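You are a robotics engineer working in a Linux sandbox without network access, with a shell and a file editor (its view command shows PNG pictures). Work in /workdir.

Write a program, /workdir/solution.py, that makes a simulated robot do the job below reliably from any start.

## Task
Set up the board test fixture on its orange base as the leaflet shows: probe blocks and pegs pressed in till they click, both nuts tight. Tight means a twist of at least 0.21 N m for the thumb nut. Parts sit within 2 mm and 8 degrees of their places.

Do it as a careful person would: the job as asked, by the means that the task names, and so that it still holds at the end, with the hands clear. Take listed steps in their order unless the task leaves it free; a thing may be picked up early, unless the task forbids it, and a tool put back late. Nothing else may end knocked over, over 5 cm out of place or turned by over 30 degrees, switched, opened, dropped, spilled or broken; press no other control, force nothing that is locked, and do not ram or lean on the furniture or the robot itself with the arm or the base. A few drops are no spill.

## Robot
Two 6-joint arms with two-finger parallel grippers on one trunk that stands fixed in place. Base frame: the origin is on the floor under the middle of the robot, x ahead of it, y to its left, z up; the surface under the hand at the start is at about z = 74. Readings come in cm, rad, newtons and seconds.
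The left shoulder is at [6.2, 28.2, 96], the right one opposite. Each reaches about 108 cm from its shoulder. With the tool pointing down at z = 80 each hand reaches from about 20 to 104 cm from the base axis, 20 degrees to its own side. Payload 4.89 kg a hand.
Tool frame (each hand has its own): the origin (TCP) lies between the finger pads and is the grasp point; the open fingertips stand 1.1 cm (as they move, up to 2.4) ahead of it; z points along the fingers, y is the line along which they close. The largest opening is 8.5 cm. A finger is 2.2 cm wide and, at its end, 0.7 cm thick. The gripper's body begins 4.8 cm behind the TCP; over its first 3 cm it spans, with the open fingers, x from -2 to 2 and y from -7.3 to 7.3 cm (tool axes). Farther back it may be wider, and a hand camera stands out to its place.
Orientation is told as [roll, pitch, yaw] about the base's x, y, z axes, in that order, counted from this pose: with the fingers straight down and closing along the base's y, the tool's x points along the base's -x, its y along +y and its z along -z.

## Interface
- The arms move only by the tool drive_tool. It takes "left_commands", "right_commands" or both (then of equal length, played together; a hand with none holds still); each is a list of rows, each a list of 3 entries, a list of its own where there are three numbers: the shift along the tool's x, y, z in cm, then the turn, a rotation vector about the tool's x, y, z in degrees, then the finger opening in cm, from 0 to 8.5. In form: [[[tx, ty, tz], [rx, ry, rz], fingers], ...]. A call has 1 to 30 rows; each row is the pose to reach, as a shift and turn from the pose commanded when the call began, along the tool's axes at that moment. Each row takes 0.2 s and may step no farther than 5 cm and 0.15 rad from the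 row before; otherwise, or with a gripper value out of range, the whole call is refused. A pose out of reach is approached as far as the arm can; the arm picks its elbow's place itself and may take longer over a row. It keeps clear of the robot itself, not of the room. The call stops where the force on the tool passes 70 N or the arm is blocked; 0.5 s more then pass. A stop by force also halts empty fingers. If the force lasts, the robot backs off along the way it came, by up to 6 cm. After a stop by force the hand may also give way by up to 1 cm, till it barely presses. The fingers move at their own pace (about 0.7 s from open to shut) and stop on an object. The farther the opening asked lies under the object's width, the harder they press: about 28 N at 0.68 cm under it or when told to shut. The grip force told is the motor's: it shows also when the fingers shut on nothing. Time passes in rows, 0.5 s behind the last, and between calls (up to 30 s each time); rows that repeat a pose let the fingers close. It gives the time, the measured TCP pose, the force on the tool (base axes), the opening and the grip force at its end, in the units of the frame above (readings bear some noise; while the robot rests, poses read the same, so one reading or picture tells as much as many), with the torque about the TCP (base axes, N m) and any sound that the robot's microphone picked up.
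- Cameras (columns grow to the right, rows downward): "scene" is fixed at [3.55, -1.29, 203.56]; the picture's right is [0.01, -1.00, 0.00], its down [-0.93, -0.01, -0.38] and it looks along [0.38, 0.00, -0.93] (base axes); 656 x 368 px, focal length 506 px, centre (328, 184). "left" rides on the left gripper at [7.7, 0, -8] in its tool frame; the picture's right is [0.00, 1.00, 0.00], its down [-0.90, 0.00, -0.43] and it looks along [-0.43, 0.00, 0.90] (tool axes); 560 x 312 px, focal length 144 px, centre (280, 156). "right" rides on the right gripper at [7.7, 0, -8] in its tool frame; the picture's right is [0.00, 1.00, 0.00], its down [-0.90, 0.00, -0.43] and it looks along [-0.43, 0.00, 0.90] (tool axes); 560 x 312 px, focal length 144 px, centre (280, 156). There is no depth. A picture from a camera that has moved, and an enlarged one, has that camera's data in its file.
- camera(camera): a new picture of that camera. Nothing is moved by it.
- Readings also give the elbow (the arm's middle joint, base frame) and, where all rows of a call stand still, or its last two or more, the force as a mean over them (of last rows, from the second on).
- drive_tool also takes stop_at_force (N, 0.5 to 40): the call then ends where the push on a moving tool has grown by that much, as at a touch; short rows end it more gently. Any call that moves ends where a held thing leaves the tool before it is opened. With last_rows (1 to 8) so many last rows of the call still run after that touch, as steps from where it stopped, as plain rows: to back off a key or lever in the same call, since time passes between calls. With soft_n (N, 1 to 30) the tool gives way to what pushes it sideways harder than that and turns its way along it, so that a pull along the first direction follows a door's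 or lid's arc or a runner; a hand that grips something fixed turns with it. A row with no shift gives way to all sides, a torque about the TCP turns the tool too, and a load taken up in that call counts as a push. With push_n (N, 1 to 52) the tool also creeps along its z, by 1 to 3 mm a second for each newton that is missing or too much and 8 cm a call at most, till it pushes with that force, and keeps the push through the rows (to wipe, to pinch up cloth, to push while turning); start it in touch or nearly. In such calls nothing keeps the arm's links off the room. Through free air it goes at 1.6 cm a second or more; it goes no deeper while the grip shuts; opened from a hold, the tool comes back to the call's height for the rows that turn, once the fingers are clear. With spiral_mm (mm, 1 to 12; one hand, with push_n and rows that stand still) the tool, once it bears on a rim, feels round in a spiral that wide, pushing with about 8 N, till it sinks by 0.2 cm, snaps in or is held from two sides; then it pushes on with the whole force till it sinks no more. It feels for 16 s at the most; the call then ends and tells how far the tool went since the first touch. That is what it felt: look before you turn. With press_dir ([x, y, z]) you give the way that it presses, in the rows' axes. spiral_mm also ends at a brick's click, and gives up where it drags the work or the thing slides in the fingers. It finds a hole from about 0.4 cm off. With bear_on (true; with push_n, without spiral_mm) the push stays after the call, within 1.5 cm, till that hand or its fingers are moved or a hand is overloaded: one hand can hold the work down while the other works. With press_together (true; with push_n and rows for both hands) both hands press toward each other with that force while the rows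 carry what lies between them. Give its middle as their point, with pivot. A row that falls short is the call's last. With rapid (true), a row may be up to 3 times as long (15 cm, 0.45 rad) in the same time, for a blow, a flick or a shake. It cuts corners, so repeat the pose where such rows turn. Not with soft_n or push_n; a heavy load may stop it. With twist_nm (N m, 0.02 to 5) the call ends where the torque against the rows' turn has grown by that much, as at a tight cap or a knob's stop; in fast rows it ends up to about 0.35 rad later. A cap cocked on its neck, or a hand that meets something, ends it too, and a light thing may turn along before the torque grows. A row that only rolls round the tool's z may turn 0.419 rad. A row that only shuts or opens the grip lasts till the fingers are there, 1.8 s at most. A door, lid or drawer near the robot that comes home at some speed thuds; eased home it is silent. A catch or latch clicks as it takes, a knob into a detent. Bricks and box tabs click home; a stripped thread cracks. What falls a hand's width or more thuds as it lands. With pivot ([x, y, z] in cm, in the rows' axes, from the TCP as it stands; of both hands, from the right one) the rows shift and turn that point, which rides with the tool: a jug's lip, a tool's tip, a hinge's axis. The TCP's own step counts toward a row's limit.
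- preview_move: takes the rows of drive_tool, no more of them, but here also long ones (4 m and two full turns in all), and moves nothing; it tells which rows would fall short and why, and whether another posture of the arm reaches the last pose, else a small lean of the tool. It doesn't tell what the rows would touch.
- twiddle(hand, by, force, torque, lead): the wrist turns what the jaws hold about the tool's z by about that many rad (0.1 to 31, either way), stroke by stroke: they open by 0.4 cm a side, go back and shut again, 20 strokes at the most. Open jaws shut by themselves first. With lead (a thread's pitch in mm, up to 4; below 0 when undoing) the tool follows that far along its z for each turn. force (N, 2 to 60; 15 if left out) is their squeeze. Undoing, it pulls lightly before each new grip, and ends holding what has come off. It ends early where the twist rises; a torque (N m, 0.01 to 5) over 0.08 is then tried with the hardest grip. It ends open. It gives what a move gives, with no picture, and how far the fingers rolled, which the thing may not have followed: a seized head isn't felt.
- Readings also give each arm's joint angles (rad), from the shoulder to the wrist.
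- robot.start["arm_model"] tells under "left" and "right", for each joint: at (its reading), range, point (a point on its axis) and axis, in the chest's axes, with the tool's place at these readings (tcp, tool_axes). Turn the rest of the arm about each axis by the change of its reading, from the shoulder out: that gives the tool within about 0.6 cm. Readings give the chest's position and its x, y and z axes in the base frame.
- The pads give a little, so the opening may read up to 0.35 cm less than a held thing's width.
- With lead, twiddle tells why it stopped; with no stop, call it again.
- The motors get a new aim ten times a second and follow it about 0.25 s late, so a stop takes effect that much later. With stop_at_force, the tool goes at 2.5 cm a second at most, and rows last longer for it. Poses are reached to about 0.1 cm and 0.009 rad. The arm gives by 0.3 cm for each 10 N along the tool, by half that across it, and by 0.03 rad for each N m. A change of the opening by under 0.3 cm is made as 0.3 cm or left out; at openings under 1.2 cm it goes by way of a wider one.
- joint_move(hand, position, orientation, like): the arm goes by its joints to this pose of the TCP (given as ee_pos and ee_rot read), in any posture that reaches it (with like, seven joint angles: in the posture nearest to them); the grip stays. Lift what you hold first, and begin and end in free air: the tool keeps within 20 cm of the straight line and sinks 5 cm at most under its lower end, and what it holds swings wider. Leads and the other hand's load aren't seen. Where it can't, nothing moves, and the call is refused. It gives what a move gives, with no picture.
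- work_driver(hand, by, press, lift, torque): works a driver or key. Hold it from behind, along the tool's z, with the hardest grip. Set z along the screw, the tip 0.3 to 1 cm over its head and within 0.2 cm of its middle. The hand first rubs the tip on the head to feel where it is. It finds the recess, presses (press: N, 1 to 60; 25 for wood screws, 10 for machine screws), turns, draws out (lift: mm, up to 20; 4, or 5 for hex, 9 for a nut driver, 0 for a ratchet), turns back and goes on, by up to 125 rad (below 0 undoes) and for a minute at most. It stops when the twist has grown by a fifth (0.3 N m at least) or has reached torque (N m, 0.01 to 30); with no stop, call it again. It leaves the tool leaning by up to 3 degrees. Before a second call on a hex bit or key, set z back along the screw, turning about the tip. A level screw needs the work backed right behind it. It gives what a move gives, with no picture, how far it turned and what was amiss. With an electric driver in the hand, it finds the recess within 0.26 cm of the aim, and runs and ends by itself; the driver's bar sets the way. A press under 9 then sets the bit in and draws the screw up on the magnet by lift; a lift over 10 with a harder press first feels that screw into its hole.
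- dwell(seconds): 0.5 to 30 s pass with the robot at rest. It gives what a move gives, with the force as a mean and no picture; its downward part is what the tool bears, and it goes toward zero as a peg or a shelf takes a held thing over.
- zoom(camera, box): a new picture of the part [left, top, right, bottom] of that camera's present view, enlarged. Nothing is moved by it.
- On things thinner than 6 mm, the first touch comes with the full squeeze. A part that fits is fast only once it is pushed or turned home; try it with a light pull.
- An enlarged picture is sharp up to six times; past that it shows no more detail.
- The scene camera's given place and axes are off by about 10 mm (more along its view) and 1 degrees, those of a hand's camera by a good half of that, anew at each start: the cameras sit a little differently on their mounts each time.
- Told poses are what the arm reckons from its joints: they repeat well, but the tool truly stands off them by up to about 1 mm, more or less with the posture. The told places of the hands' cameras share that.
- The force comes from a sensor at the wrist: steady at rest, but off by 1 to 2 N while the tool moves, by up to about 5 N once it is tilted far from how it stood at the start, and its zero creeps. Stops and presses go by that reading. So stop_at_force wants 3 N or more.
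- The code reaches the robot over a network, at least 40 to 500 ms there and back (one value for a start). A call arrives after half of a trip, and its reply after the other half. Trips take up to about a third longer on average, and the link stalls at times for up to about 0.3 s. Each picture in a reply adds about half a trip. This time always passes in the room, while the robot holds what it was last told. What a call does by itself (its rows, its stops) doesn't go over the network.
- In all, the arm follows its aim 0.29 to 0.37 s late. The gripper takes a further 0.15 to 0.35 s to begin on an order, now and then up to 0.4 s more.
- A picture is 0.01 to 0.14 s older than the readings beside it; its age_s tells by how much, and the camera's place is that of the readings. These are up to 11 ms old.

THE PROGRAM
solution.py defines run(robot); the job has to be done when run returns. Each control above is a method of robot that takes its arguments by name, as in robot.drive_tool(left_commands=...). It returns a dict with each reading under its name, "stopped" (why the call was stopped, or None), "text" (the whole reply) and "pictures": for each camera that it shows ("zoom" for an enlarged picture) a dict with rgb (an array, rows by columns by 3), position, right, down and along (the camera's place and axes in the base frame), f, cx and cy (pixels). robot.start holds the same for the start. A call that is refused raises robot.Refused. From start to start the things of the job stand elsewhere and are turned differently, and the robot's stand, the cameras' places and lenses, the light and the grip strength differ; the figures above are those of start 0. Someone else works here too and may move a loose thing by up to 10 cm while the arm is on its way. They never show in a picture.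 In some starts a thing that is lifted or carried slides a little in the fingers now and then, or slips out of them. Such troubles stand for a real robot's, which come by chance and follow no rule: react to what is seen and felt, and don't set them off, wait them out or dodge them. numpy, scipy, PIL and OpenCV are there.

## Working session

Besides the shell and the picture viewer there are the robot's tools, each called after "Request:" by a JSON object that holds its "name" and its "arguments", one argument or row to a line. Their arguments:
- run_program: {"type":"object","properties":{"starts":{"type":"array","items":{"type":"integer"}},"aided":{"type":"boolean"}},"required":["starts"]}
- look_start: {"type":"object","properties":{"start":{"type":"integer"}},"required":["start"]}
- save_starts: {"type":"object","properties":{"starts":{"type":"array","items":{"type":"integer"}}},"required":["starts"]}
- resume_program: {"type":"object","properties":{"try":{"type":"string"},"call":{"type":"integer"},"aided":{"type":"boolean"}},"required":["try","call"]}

Start 0 reads:
clock: 0.0
left_ee_pos: [71.14, 29.43, 99.26]
left_ee_rot: [0.0, 0.0, 0.0]
left_wrist_force: [0.0, 0.0, 0.0]
left_ft_torque: [0.0, 0.0, 0.0]
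left_width: 8.52
left_grasp_force: 0.1
left_joint angles: [-0.012, 0.422, 0.0, 1.44, 1.864, 1.571, -0.012]
left_elbow: [23.4, 41.49, 134.8]
right_ee_pos: [58.98, -25.68, 105.7]
right_ee_rot: [0.0, -0.002, 0.0]
right_wrist_force: [0.0, 0.0, 0.0]
right_ft_torque: [0.0, 0.0, 0.0]
right_width: 8.52
right_grasp_force: 0.1
right_joint angles: [0.054, 0.129, 0.0, 1.655, 1.784, 1.571, 0.054]
right_elbow: [11.41, -40.98, 138.11]
chest position: [0.01, -0.01, 96.0]
chest axes: [[1.0, 0.0, 0.0], [0.0, 1.0, 0.0], [0.0, 0.0, 1.0]]
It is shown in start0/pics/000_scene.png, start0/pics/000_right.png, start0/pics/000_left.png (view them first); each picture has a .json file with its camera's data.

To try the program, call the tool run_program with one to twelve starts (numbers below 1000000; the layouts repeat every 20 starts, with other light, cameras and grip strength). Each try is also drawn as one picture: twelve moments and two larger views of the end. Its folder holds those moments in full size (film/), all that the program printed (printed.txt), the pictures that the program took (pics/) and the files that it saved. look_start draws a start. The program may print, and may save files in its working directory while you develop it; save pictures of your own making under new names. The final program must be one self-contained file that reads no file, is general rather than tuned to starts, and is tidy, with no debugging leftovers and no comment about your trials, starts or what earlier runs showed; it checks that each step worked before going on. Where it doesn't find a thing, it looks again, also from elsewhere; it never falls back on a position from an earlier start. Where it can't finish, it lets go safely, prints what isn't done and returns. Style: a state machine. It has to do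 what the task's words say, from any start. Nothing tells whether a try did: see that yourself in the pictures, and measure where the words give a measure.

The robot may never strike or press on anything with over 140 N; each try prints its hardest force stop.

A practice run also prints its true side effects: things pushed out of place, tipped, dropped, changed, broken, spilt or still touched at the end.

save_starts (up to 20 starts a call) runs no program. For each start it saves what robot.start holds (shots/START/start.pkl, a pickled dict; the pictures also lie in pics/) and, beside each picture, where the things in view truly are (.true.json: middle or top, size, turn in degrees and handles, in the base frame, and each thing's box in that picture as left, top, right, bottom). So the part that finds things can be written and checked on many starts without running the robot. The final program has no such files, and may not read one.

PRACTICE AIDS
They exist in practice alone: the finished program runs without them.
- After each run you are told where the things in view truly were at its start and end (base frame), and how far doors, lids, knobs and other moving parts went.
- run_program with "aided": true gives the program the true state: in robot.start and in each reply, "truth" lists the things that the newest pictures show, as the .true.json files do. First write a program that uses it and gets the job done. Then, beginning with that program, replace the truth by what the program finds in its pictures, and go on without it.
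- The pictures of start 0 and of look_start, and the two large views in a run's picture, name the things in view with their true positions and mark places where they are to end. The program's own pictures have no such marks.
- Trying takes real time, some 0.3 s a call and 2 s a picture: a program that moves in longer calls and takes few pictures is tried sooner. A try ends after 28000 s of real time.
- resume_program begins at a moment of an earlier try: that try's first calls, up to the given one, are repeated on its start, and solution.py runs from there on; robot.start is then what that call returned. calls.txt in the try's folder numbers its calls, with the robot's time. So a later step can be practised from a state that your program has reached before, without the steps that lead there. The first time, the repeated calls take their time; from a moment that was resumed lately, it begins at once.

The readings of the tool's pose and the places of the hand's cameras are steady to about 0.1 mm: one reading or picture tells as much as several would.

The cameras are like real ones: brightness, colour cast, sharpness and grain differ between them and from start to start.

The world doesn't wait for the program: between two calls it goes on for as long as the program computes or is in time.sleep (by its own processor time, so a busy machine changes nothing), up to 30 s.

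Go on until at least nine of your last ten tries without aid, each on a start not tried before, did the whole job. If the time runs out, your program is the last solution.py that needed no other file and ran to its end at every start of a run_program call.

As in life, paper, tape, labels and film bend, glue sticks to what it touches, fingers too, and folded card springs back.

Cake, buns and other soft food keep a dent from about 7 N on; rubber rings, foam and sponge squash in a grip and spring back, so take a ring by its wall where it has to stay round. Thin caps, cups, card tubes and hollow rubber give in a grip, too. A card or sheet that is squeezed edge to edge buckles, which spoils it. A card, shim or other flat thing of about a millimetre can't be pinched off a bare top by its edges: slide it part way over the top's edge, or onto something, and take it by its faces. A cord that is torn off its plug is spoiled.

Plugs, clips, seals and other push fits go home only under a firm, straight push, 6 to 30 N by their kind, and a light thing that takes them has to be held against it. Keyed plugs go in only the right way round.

```bash
cd /workdir; ls -laR . | head -50; cat start0/pics/*.json; nproc; free -g; python3 -c "import cv2, scipy, numpy; print(cv2.__version__, scipy.__version__, numpy.__version__)"; python3 --version
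```

```text
.:
total 16
drwxr-xr-x  4 agent agent 4096 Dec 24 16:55 .
drwxr-xr-x 22 root  root  4096 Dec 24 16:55 ..
drwxr-xr-x  2 agent agent 4096 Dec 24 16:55 pics
drwxr-xr-x  3 agent agent 4096 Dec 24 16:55 start0

./pics:
total 8
drwxr-xr-x 2 agent agent 4096 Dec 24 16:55 .
drwxr-xr-x 4 agent agent 4096 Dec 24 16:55 ..

./start0:
total 12
drwxr-xr-x 3 agent agent 4096 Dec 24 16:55 .
drwxr-xr-x 4 agent agent 4096 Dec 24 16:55 ..
drwxr-xr-x 2 agent agent 4096 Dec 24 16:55 pics

./start0/pics:
total 924
drwxr-xr-x 2 agent agent   4096 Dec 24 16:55 .
drwxr-xr-x 3 agent agent   4096 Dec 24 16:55 ..
-rw-r--r-- 1 agent agent    192 Jan  1  1970 000_left.json
-rw-r--r-- 1 agent agent 270946 Jan  1  1970 000_left.png
-rw-r--r-- 1 agent agent    193 Jan  1  1970 000_right.json
-rw-r--r-- 1 agent agent 253531 Jan  1  1970 000_right.png
-rw-r--r-- 1 agent agent    192 Jan  1  1970 000_scene.json
-rw-r--r-- 1 agent agent 396211 Jan  1  1970 000_scene.png
{"position": [63.5, 29.42, 107.28], "right": [0.0012, 1.0, 0.0007], "down": [0.9029, -0.0014, 0.4298], "along": [0.4298, 0.0002, -0.9029], "f": 143.6, "cx": 280.0, "cy": 156.0, "age_s": 0.103}{"position": [51.36, -25.71, 113.77], "right": [0.0009, 1.0, 0.001], "down": [0.9026, -0.0013, 0.4307], "along": [0.4307, 0.0006, -0.9026], "f": 143.6, "cx": 280.0, "cy": 156.0, "age_s": 0.109}{"position": [3.55, -1.29, 203.56], "right": [0.0089, -1.0, 0.0], "down": [-0.9261, -0.0083, -0.3773], "along": [0.3773, 0.0034, -0.9261], "f": 505.5, "cx": 328.0, "cy": 184.0, "age_s": 0.096}2
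               total        used        free      shared  buff/cache   available
Mem:               3           0           3           0           0           3
Swap:              0           0           0
4.12.0 1.16.1 2.3.5
Python 3.13.15
```

View /workdir/start0/pics/000_scene.png

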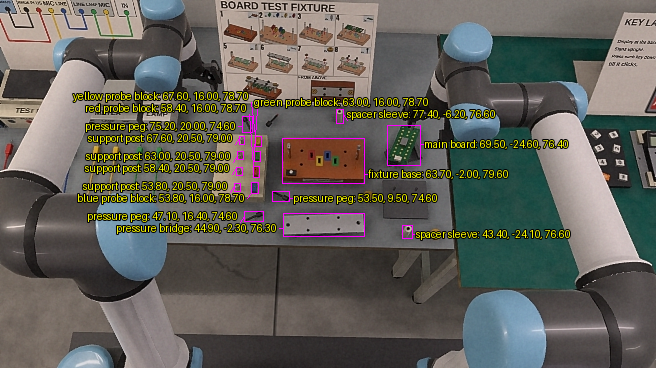

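View /workdir/start0/pics/000_right.png

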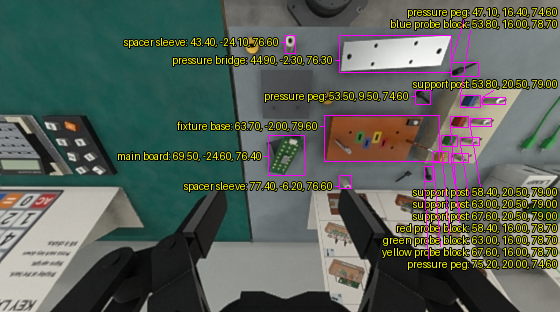

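View /workdir/start0/pics/000_left.png

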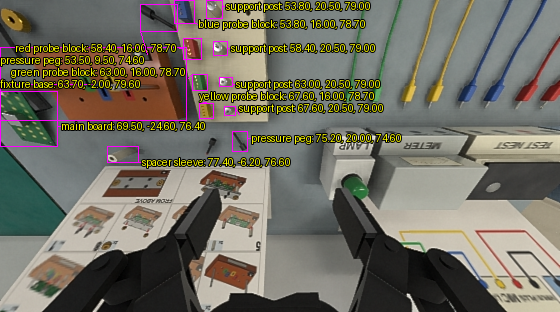

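Request:
{"name": "save_starts", "arguments": {
  "starts": [0,1,2,3,4,5,6,7,8,9,10,11,12,13,14,15,16,17,18,19]
}}

```text
shots/0: start.pkl, pics/000_scene.true.json, pics/000_right.true.json, pics/000_left.true.json
shots/1: start.pkl, pics/000_scene.true.json, pics/000_right.true.json, pics/000_left.true.json
shots/2: start.pkl, pics/000_scene.true.json, pics/000_right.true.json, pics/000_left.true.json
shots/3: start.pkl, pics/000_scene.true.json, pics/000_right.true.json, pics/000_left.true.json
shots/4: start.pkl, pics/000_scene.true.json, pics/000_right.true.json, pics/000_left.true.json
shots/5: start.pkl, pics/000_scene.true.json, pics/000_right.true.json, pics/000_left.true.json
shots/6: start.pkl, pics/000_scene.true.json, pics/000_right.true.json, pics/000_left.true.json
shots/7: start.pkl, pics/000_scene.true.json, pics/000_right.true.json, pics/000_left.true.json
shots/8: start.pkl, pics/000_scene.true.json, pics/000_right.true.json, pics/000_left.true.json
shots/9: start.pkl, pics/000_scene.true.json, pics/000_right.true.json, pics/000_left.true.json
shots/10: start.pkl, pics/000_scene.true.json, pics/000_right.true.json, pics/000_left.true.json
shots/11: start.pkl, pics/000_scene.true.json, pics/000_right.true.json, pics/000_left.true.json
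shots/12: start.pkl, pics/000_scene.true.json, pics/000_right.true.json, pics/000_left.true.json
shots/13: start.pkl, pics/000_scene.true.json, pics/000_right.true.json, pics/000_left.true.json
shots/14: start.pkl, pics/000_scene.true.json, pics/000_right.true.json, pics/000_left.true.json
shots/15: start.pkl, pics/000_scene.true.json, pics/000_right.true.json, pics/000_left.true.json
shots/16: start.pkl, pics/000_scene.true.json, pics/000_right.true.json, pics/000_left.true.json
shots/17: start.pkl, pics/000_scene.true.json, pics/000_right.true.json, pics/000_left.true.json
shots/18: start.pkl, pics/000_scene.true.json, pics/000_right.true.json, pics/000_left.true.json
shots/19: start.pkl, pics/000_scene.true.json, pics/000_right.true.json, pics/000_left.true.json
```

```bash
cd /workdir; cat > solution.py << 'EOF'
import numpy as np, pickle
from PIL import Image
def run(robot):
    s = robot.start
    for k,v in s.items():
        if k not in ('pictures',):
            print(k, ':', v)
    for name, box in [('leaf',[210,0,390,110]),('leafa',[215,0,300,48]),('leafb',[295,0,385,48]),('leafc',[215,40,300,100]),('leafd',[295,40,385,105]),('work',[220,100,440,250]),('base',[275,130,375,190]),('tray',[215,105,295,230]),('bridge',[270,185,380,245]),('board',[360,115,440,245])]:
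        r = robot.zoom(camera='scene', box=box)
        p = r['pictures']['zoom']
        print(name, p['rgb'].shape, p['f'], p['cx'], p['cy'])
        Image.fromarray(p['rgb']).save('z_%s.png' % name)
    print(r['text'])
EOF
```

```text
(no output)
```

Request:
{"name": "run_program", "arguments": {
  "starts": [0],
  "aided": true
}}

```text
start 0: the program ran to its end; ended at 3 s after 10 calls; force stops 0; side effects: none; picture: runs/002_start0/film.png
truly, at the start (base frame, cm): fixture base middle [63.7, -2.0, 79.6], turned -90.0 degrees; support post middle [53.8, 20.5, 79.0], turned -90.0 degrees; support post middle [58.4, 20.5, 79.0], turned -90.0 degrees; support post middle [63.0, 20.5, 79.0], turned -90.0 degrees; support post middle [67.6, 20.5, 79.0], turned -90.0 degrees; main board middle [69.5, -24.6, 76.4], turned 158.0 degrees; pressure bridge middle [44.9, -2.3, 76.3], turned -87.0 degrees; spacer sleeve middle [77.4, -6.2, 76.6], turned -59.0 degrees; spacer sleeve middle [43.4, -24.1, 76.6], turned 101.0 degrees; blue probe block middle [53.8, 16.0, 78.7], turned -90.0 degrees; red probe block middle [58.4, 16.0, 78.7], turned -90.0 degrees; green probe block middle [63.0, 16.0, 78.7], turned -90.0 degrees; yellow probe block middle [67.6, 16.0, 78.7], turned -90.0 degrees; pressure peg middle [53.5, 9.5, 74.6], turned 61.0 degrees; pressure peg middle [47.1, 16.4, 74.6], turned 114.0 degrees; pressure peg middle [75.2, 20.0, 74.6], turned -150.0 degrees
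truly, at the end (base frame, cm): fixture base middle [63.7, -2.0, 79.6], turned -90.0 degrees; support post middle [53.8, 20.5, 79.0], turned -90.0 degrees; support post middle [58.4, 20.5, 79.0], turned -90.0 degrees; support post middle [63.0, 20.5, 79.0], turned -90.0 degrees; support post middle [67.6, 20.5, 79.0], turned -90.0 degrees; main board middle [69.5, -24.6, 76.4], turned 158.0 degrees; pressure bridge middle [44.9, -2.3, 76.3], turned -87.0 degrees; spacer sleeve middle [77.4, -6.2, 76.6], turned -59.0 degrees; spacer sleeve middle [43.4, -24.1, 76.6], turned 101.0 degrees; blue probe block middle [53.8, 16.0, 78.7], turned -90.0 degrees; red probe block middle [58.4, 16.0, 78.7], turned -90.0 degrees; green probe block middle [63.0, 16.0, 78.7], turned -90.0 degrees; yellow probe block middle [67.6, 16.0, 78.7], turned -90.0 degrees; pressure peg middle [53.5, 9.5, 74.6], turned 61.0 degrees; pressure peg middle [47.1, 16.4, 74.6], turned 114.0 degrees; pressure peg middle [75.2, 20.0, 74.6], turned -150.0 degrees
yaw': -90.0, 'tilt': 0, 'foot_top_z': [77.0, 80.3]}, {'name': 'yellow probe block', 'centre': [67.6, 16.0, 78.7], 'size': [1.3, 2.4, 3.3], 'yaw': -90.0, 'tilt': 0, 'foot_top_z': [77.0, 80.3]}, {'name': 'pressure peg', 'centre': [53.5, 9.5, 74.6], 'size': [1.4, 1.4, 5.0], 'yaw': 61.0, 'tilt': 83, 'foot_top_z': [73.6, 75.6]}, {'name': 'pressure peg', 'centre': [47.1, 16.4, 74.6], 'size': [1.4, 1.4, 5.0], 'yaw': 114.0, 'tilt': 83, 'foot_top_z': [73.6, 75.6]}, {'name': 'pressure peg', 'centre': [75.2, 20.0, 74.6], 'size': [1.4, 1.4, 5.0], 'yaw': -150.0, 'tilt': 83, 'foot_top_z': [73.6, 75.6]}]
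arm_model : {'left': {'at': [-0.01274, 0.42289, 0.0, 1.44042, 1.86384, 1.57115, -0.01274], 'range': [[-2.96706, 2.96706], [-1.65806, 1.95477], [0.0, 0.0], [0.03491, 2.86234], [-1.15192, 4.76475], [-2.96706, 2.96706], [-3.05433, 3.05433]], 'point': [[6.0, 42.0, 0.0], [6.18, 28.2, 0.0], [6.18, 28.2, 0.0], [23.45, 41.52, 38.76], [60.98, 42.0, 27.45], [61.14, 29.3, 27.45], [71.15, 29.43, 17.46]], 'axis': [[0.0, 0.0, -1.0], [-0.0127, 0.9999, 0.0], [0.0, 0.0, 0.0], [-0.0127, 0.9999, 0.0], [0.0127, -0.9999, 0.0], [0.9999, 0.0127, 0.0005], [-0.0005, -0.0003, 1.0]], 'slides': [False, False, False, False, False, False, False], 'tcp': [71.15, 29.43, 3.25], 'tool_axes': [[-1.0, 0.0001, -0.0005], [0.0001, 1.0, 0.0003], [0.0005, 0.0003, -1.0]]}, 'right': {'at': [0.0548, 0.12898, 0.0, 1.65457, 1.78442, 1.57062, 0.0548], 'range': [[-2.96706, 2.96706], [-1.65806, 1.95477], [0.0, 0.0], [0.03491, 2.86234], [-1.15192, 4.76475], [-2.96706, 2.96706], [-3.05433, 3.05433]], 'point': [[6.0, -42.0, 0.0], [5.24, -28.22, 0.0], [5.24, -28.22, 0.0], [11.42, -41.0, 42.15], [49.68, -38.9, 33.87], [48.98, -26.22, 33.87], [58.98, -25.67, 23.88]], 'axis': [[0.0, 0.0, 1.0], [-0.0548, 0.9985, 0.0], [0.0, 0.0, 0.0], [-0.0548, 0.9985, 0.0], [0.0548, -0.9985, 0.0], [-0.9985, -0.0548, -0.001], [0.001, 0.0002, -1.0]], 'slides': [False, False, False, False, False, False, False], 'tcp': [58.99, -25.67, 9.68], 'tool_axes': [[-1.0, 0.0, -0.001], [0.0, 1.0, 0.0002], [0.001, 0.0002, -1.0]]}}
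leaf (368, 656, 3) 1691.2 421.7 615.6
leafa (368, 656, 3) 3875.8 868.5 1410.7
leafb (368, 656, 3) 3684.8 240.5 1341.2
leafc (368, 656, 3) 3100.6 760.4 883.2
leafd (368, 656, 3) 2862.1 260.1 815.3
work (368, 656, 3) 1240.2 323.1 206.1
base (368, 656, 3) 3100.6 346.4 331.2
tray (368, 656, 3) 1488.3 542.9 232.6
bridge (368, 656, 3) 3014.8 345.9 -0.9
board (368, 656, 3) 1431.1 124.2 195.3
2.83 times; it has an f, cx and cy of its own
```

```bash
cd /workdir; ls -R runs/002_start0 | head -80; cat shots/0/pics/000_scene.true.json; echo; head -c 5000 runs/002_start0/printed.txt
```

```text
runs/002_start0:
calls.txt
film
film.png
pics
printed.txt
solution.py
z_base.png
z_board.png
z_bridge.png
z_leaf.png
z_leafa.png
z_leafb.png
z_leafc.png
z_leafd.png
z_tray.png
z_work.png

runs/002_start0/film:
00_0s.png
01_0s.png
02_0s.png
03_0s.png
04_0s.png
05_0s.png
06_3s.png
07_3s.png
08_3s.png
09_3s.png
10_3s.png
11_3s.png

runs/002_start0/pics:
000_left.json
000_left.png
000_right.json
000_right.png
000_scene.json
000_scene.png
001_zoom.json
001_zoom.png
002_zoom.json
002_zoom.png
003_zoom.json
003_zoom.png
004_zoom.json
004_zoom.png
005_zoom.json
005_zoom.png
006_zoom.json
006_zoom.png
007_zoom.json
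007_zoom.png
008_zoom.json
008_zoom.png
009_zoom.json
009_zoom.png
010_zoom.json
010_zoom.png
{"time_s": 0.0, "things": [{"name": "fixture base", "centre": [63.7, -2.0, 79.6], "size": [22.0, 12.0, 11.2], "yaw": -90.0, "tilt": 0, "foot_top_z": [74.0, 85.2], "box": [282, 138, 364, 183]}, {"name": "support post", "centre": [53.8, 20.5, 79.0], "size": [1.3, 1.3, 4.4], "yaw": -90.0, "tilt": 0, "foot_top_z": [76.8, 81.2], "box": [234, 183, 240, 191]}, {"name": "support post", "centre": [58.4, 20.5, 79.0], "size": [1.3, 1.3, 4.4], "yaw": -90.0, "tilt": 0, "foot_top_z": [76.8, 81.2], "box": [236, 167, 242, 175]}, {"name": "support post", "centre": [63.0, 20.5, 79.0], "size": [1.3, 1.3, 4.4], "yaw": -90.0, "tilt": 0, "foot_top_z": [76.8, 81.2], "box": [237, 151, 243, 159]}, {"name": "support post", "centre": [67.6, 20.5, 79.0], "size": [1.3, 1.3, 4.4], "yaw": -90.0, "tilt": 0, "foot_top_z": [76.8, 81.2], "box": [239, 136, 244, 144]}, {"name": "main board", "centre": [69.5, -24.6, 76.4], "size": [13.6, 5.6, 1.5], "yaw": 158.0, "tilt": 14, "foot_top_z": [74.0, 78.8], "box": [387, 125, 420, 165]}, {"name": "pressure bridge", "centre": [44.9, -2.3, 76.3], "size": [21.2, 5.2, 1.0], "yaw": -87.0, "tilt": 0, "foot_top_z": [75.8, 76.8], "box": [283, 213, 364, 236]}, {"name": "spacer sleeve", "centre": [77.4, -6.2, 76.6], "size": [1.8, 1.8, 5.2], "yaw": -59.0, "tilt": 0, "foot_top_z": [74.0, 79.2], "box": [336, 109, 343, 123]}, {"name": "spacer sleeve", "centre": [43.4, -24.1, 76.6], "size": [1.8, 1.8, 5.2], "yaw": 101.0, "tilt": 0, "foot_top_z": [74.0, 79.2], "box": [402, 225, 412, 238]}, {"name": "blue probe block", "centre": [53.8, 16.0, 78.7], "size": [1.3, 2.4, 3.3], "yaw": -90.0, "tilt": 0, "foot_top_z": [77.0, 80.3], "box": [251, 182, 258, 193]}, {"name": "red probe block", "centre":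 [58.4, 16.0, 78.7], "size": [1.3, 2.4, 3.3], "yaw": -90.0, "tilt": 0, "foot_top_z": [77.0, 80.3], "box": [253, 166, 259, 177]}, {"name": "green probe block", "centre": [63.0, 16.0, 78.7], "size": [1.3, 2.4, 3.3], "yaw": -90.0, "tilt": 0, "foot_top_z": [77.0, 80.3], "box": [254, 151, 260, 161]}, {"name": "yellow probe block", "centre": [67.6, 16.0, 78.7], "size": [1.3, 2.4, 3.3], "yaw": -90.0, "tilt": 0, "foot_top_z": [77.0, 80.3], "box": [255, 136, 261, 146]}, {"name": "pressure peg", "centre": [53.5, 9.5, 74.6], "size": [1.4, 1.4, 5.0], "yaw": 61.0, "tilt": 83, "foot_top_z": [73.6, 75.6], "box": [272, 191, 289, 201]}, {"name": "pressure peg", "centre": [47.1, 16.4, 74.6], "size": [1.4, 1.4, 5.0], "yaw": 114.0, "tilt": 83, "foot_top_z": [73.6, 75.6], "box": [244, 211, 263, 221]}, {"name": "pressure peg", "centre": [75.2, 20.0, 74.6], "size": [1.4, 1.4, 5.0], "yaw": -150.0, "tilt": 83, "foot_top_z": [73.6, 75.6], "box": [242, 116, 252, 132]}]}
stopped : None
text : clock: 0.0
left_ee_pos: [71.14, 29.43, 99.26]
left_ee_rot: [0.0, 0.0, 0.0]
left_wrist_force: [0.0, 0.0, 0.0]
left_ft_torque: [0.0, 0.0, 0.0]
left_width: 8.52
left_grasp_force: 0.1
left_joint angles: [-0.012, 0.422, 0.0, 1.44, 1.864, 1.571, -0.012]
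left_elbow: [23.4, 41.49, 134.8]
right_ee_pos: [58.98, -25.68, 105.7]
right_ee_rot: [0.0, -0.002, 0.0]
right_wrist_force: [0.0, 0.0, 0.0]
right_ft_torque: [0.0, 0.0, 0.0]
right_width: 8.52
right_grasp_force: 0.1
right_joint angles: [0.054, 0.129, 0.0, 1.655, 1.784, 1.571, 0.054]
right_elbow: [11.41, -40.98, 138.11]
chest position: [0.01, -0.01, 96.0]
chest axes: [[1.0, 0.0, 0.0], [0.0, 1.0, 0.0], [0.0, 0.0, 1.0]]
clock : 0.0
left_ee_pos : [71.14, 29.43, 99.26]
left_ee_rot : [0.0, 0.0, 0.0]
left_wrist_force : [0.0, 0.0, 0.0]
left_ft_torque : [0.0, 0.0, 0.0]
left_width : 8.52
left_grasp_force : 0.1
left_joint angles : [-0.012, 0.422, 0.0, 1.44, 1.864, 1.571, -0.012]
left_elbow : [23.4, 41.49, 134.8]
right_ee_pos : [58.98, -25.68, 105.7]
right_ee_rot : [0.0, -0.002, 0.0]
right_wrist_force : [0.0, 0.0, 0.0]
right_ft_torque : [0.0, 0.0, 0.0]
right_width : 8.52
right_grasp_force : 0.1
right_joint angles : [0.054, 0.129, 0.0, 1.655, 1.784, 1.571, 0.054]
right_elbow : [11.41, -40.98, 138.11]
chest position : [0.01, -0.01, 96.0]
chest axes : [[1.0, 0.0, 0.0], [0.0, 1.0, 0.0], [0.0, 0.0, 1.0]]
truth : [{'name': 'fixture base', 'centre': [63.7, -2.0, 79.6], 'size': [22.0, 12.0, 11.2], 'yaw': -90.0, 'tilt': 0, 'foot_top_z': [74.0, 85.2]}, {'name': 'support post', 'centre': [53.8, 20.5, 79.0], 'size': [1.3, 1.3, 4.4], 'yaw': -90.0, 'tilt': 0, 'foot_top_z': [76.8, 81.2]}, {'name': 'support post', 'centre': [58.4, 20.5, 79.0], 'size': [1.3, 1.3, 4.4], 'yaw': -90.0, 'tilt': 0, 'foot_top_z': [76.8, 81.2]}, {'name': 'support post', 'centre': [63.0, 20.5, 79.0], 'size': [1.3, 1.3, 4.4], 'yaw': -90.0, 'tilt': 0, 'foot_top_z': [76.8, 81.2]}, {'name': 'support post', 'centre': [67.6, 20.5, 79.0], 'size': [1.3, 1.3, 4.4], 'yaw': -90.0, 'tilt': 0, 'foot_top_z': [76.8, 81.2]}, {'name': 'main board',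 'centre': [69.5, -24.6, 76.4], 'size': [13.6, 5.6, 1.5], 'yaw': 158.0, 'tilt': 14, 'foot_top_z': [74.0, 78.8]}, {'name': 'pressure bridge', 'centre': [44.9, -2.3, 76.3], 'size': [21.2, 5.2, 1.0], 'yaw': -87.0, 'tilt': 0, 'foot_top_z': [75.8, 76.8]}, {'name': 'spacer sleeve', 'centre': [77.4, -6.2, 76.6], 'size': [1.8, 1.8, 5.2], 'yaw': -59.0, 'tilt': 0, 'foot_top_z': [74.0, 79.2]}, {'name': 'spacer sleeve', 'centre': [43.4, -24.1, 76.6], 'size': [1.8, 1.8, 5.2], 'yaw': 101.0, 'tilt': 0, 'foot_top_z': [74.0, 79.2]}, {'name': 'blue probe block', 'centre': [53.8, 16.0, 78.7], 'size': [1.3, 2.4, 3.3], 'yaw': -90.0, 'tilt': 0, 'foot_top_z': [77.0, 80.3]}, {'name': 'red probe block', 'centre': [58.4, 16.0, 78.7], 'size': [1.3, 2.4, 3.3], 'yaw': -90.0, 'tilt': 0, 'foot_top_z': [77.0, 80.3]}, {'name': 'green probe block', 'centre': [63.0, 16.0, 78.7], 'size': [1.3, 2.4, 3.3], 'yaw': -90.0, 'tilt': 0, 'foot_top_z': [77.0, 80.3]}, {'name': 'yellow probe block', 'centre': [67.6, 16.0, 78.7], 'size': [1.3, 2.4, 3.3], 'yaw': -90.0, 'tilt': 0, 'foot_top_z': [77.0, 80.3]}, {'name': 'pressure peg', 'centre': [53.5, 9.5, 74.6], 'size': [1.4, 1.4, 5.0], 'yaw': 61.0, 'tilt': 83, 'foot_top_z': [73.6, 75.6]}, {'name': 'pressure peg', 'centre': [47.1, 16.4, 74.6], 'size': [1.4, 1.4, 5.0], 'yaw': 114.0, 'tilt': 83, 'foot_top_z': [73.6, 75.6]}, {'name': 'pressure peg', 'centre': [75.2, 20.0, 74.6], 'size': [1.4, 1.4, 5.0], 'yaw': -150.0, 'tilt': 83, 'foot_top_z': [73.6, 75.6]}]
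arm_model : {'left': {'at': [-0.01274, 0.42289, 0.0, 1.44042, 1.86384, 1.57115, -0.01274], 'range': [[-2.96706, 2.96706], [-1.65806, 1.95477], [0.0, 0.0], [0.03491, 2.86234], [-1.15192, 4.76475], [-2.96706, 2.96706], [-3.05433, 3.05433]], 'point': [[6.0, 42.0, 0.0], [6.18, 28.2, 0.0], [6.18, 28.2, 0.0], [23.45, 41.52, 38.76], [60.98, 42.0, 27.45], [61.14, 29.3, 27.45], [71.15, 29.43, 17.46]], 'axis': [[0.0, 0.0, -1.0], [-0.0127, 0.9999, 0.0], [0.0, 0.0, 0.0], [-0.0127, 0.9999, 0.0], [0.0127, -0.9999, 0.0], [0.9999, 0.0127, 0.0005], [-0.0005, -0.0003, 1.0]], 'slides': [False, False, False, False, False, False, False], 'tcp': [71.15, 29.43, 3.25], 'tool_axes': [[-1.0, 0.0001, -0.0005], [0.0001, 1.0, 0.0003], [0.0005, 0.0003, -1.0]]}, 'right': {'at': [0.0548, 0.12898, 0.0, 1.65457, 1.78442, 1.57062, 0.0548], 'range': [[-2.96706, 2.96706], [-1.65806, 1.95477], [0.0, 0.0], [0.03491, 2.86234], [-1.15192, 4.76475], [-2.96706, 2.96706], [-3.05433, 3.05433]], 'point': [[6.0, -42.0, 0.0], [5.24, -28.22, 0.0], [5.24, -28.22, 0.0], [11.42, -41.0, 42.15], [49.68, -38.9, 33.87], [48.98, -26.22, 33.87], [58.98, -25.67, 23.88]], 'axis': [[0.0, 0.0, 1.0], [-0.0548, 0.9985, 0.0], [0.0, 0.0, 0.0], [-0.0548, 0.9985, 0.0], [0.0548, -0.9985, 0.0], [-0.9985, -0.0548, -0.001], [0.001, 0.0002, -1.0]], 'slides': [False, False, False, False, False, False, False], 'tcp': [58.99, -25.67, 9.68], 'tool_axes': [[-1.0, 0.0, -0.001], [0.0, 1.0, 0.0002], [
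```

View /workdir/runs/002_start0/film.png

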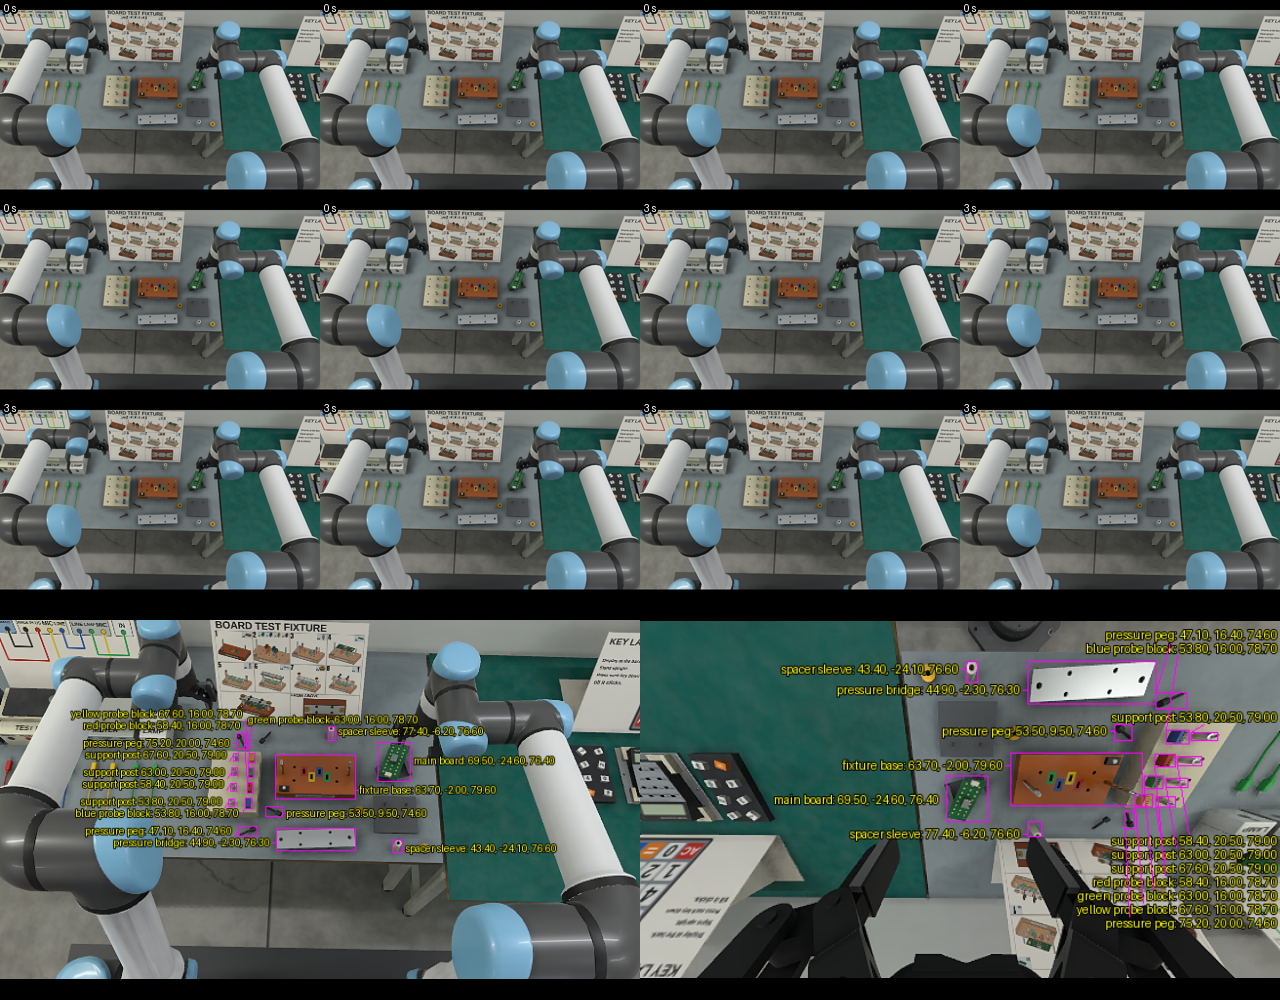

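```bash
cd /workdir; mkdir -p v; cat > mont.py << 'EOF'
import sys
from PIL import Image
def mont(files, out, cols=2, scale=1.0):
    ims=[Image.open(f).convert('RGB') if isinstance(f,str) else Image.fromarray(f) for f in files]
    ims=[i.resize((int(i.width*scale),int(i.height*scale)),Image.LANCZOS) for i in ims]
    w=max(i.width for i in ims); h=max(i.height for i in ims)
    rows=(len(ims)+cols-1)//cols
    M=Image.new('RGB',(w*cols,h*rows))
    for k,i in enumerate(ims): M.paste(i,((k%cols)*w,(k//cols)*h))
    M.save(out)
if __name__=='__main__':
    mont(sys.argv[4:], sys.argv[1], int(sys.argv[2]), float(sys.argv[3]))
EOF
R=runs/002_start0; python3 mont.py v/a.png 2 1.3 $R/z_leafa.png $R/z_leafb.png $R/z_leafc.png $R/z_leafd.png; python3 mont.py v/b.png 2 1.2 $R/z_leaf.png $R/z_work.png $R/z_base.png $R/z_tray.png $R/z_bridge.png $R/z_board.png
```

```text
(no output)
```

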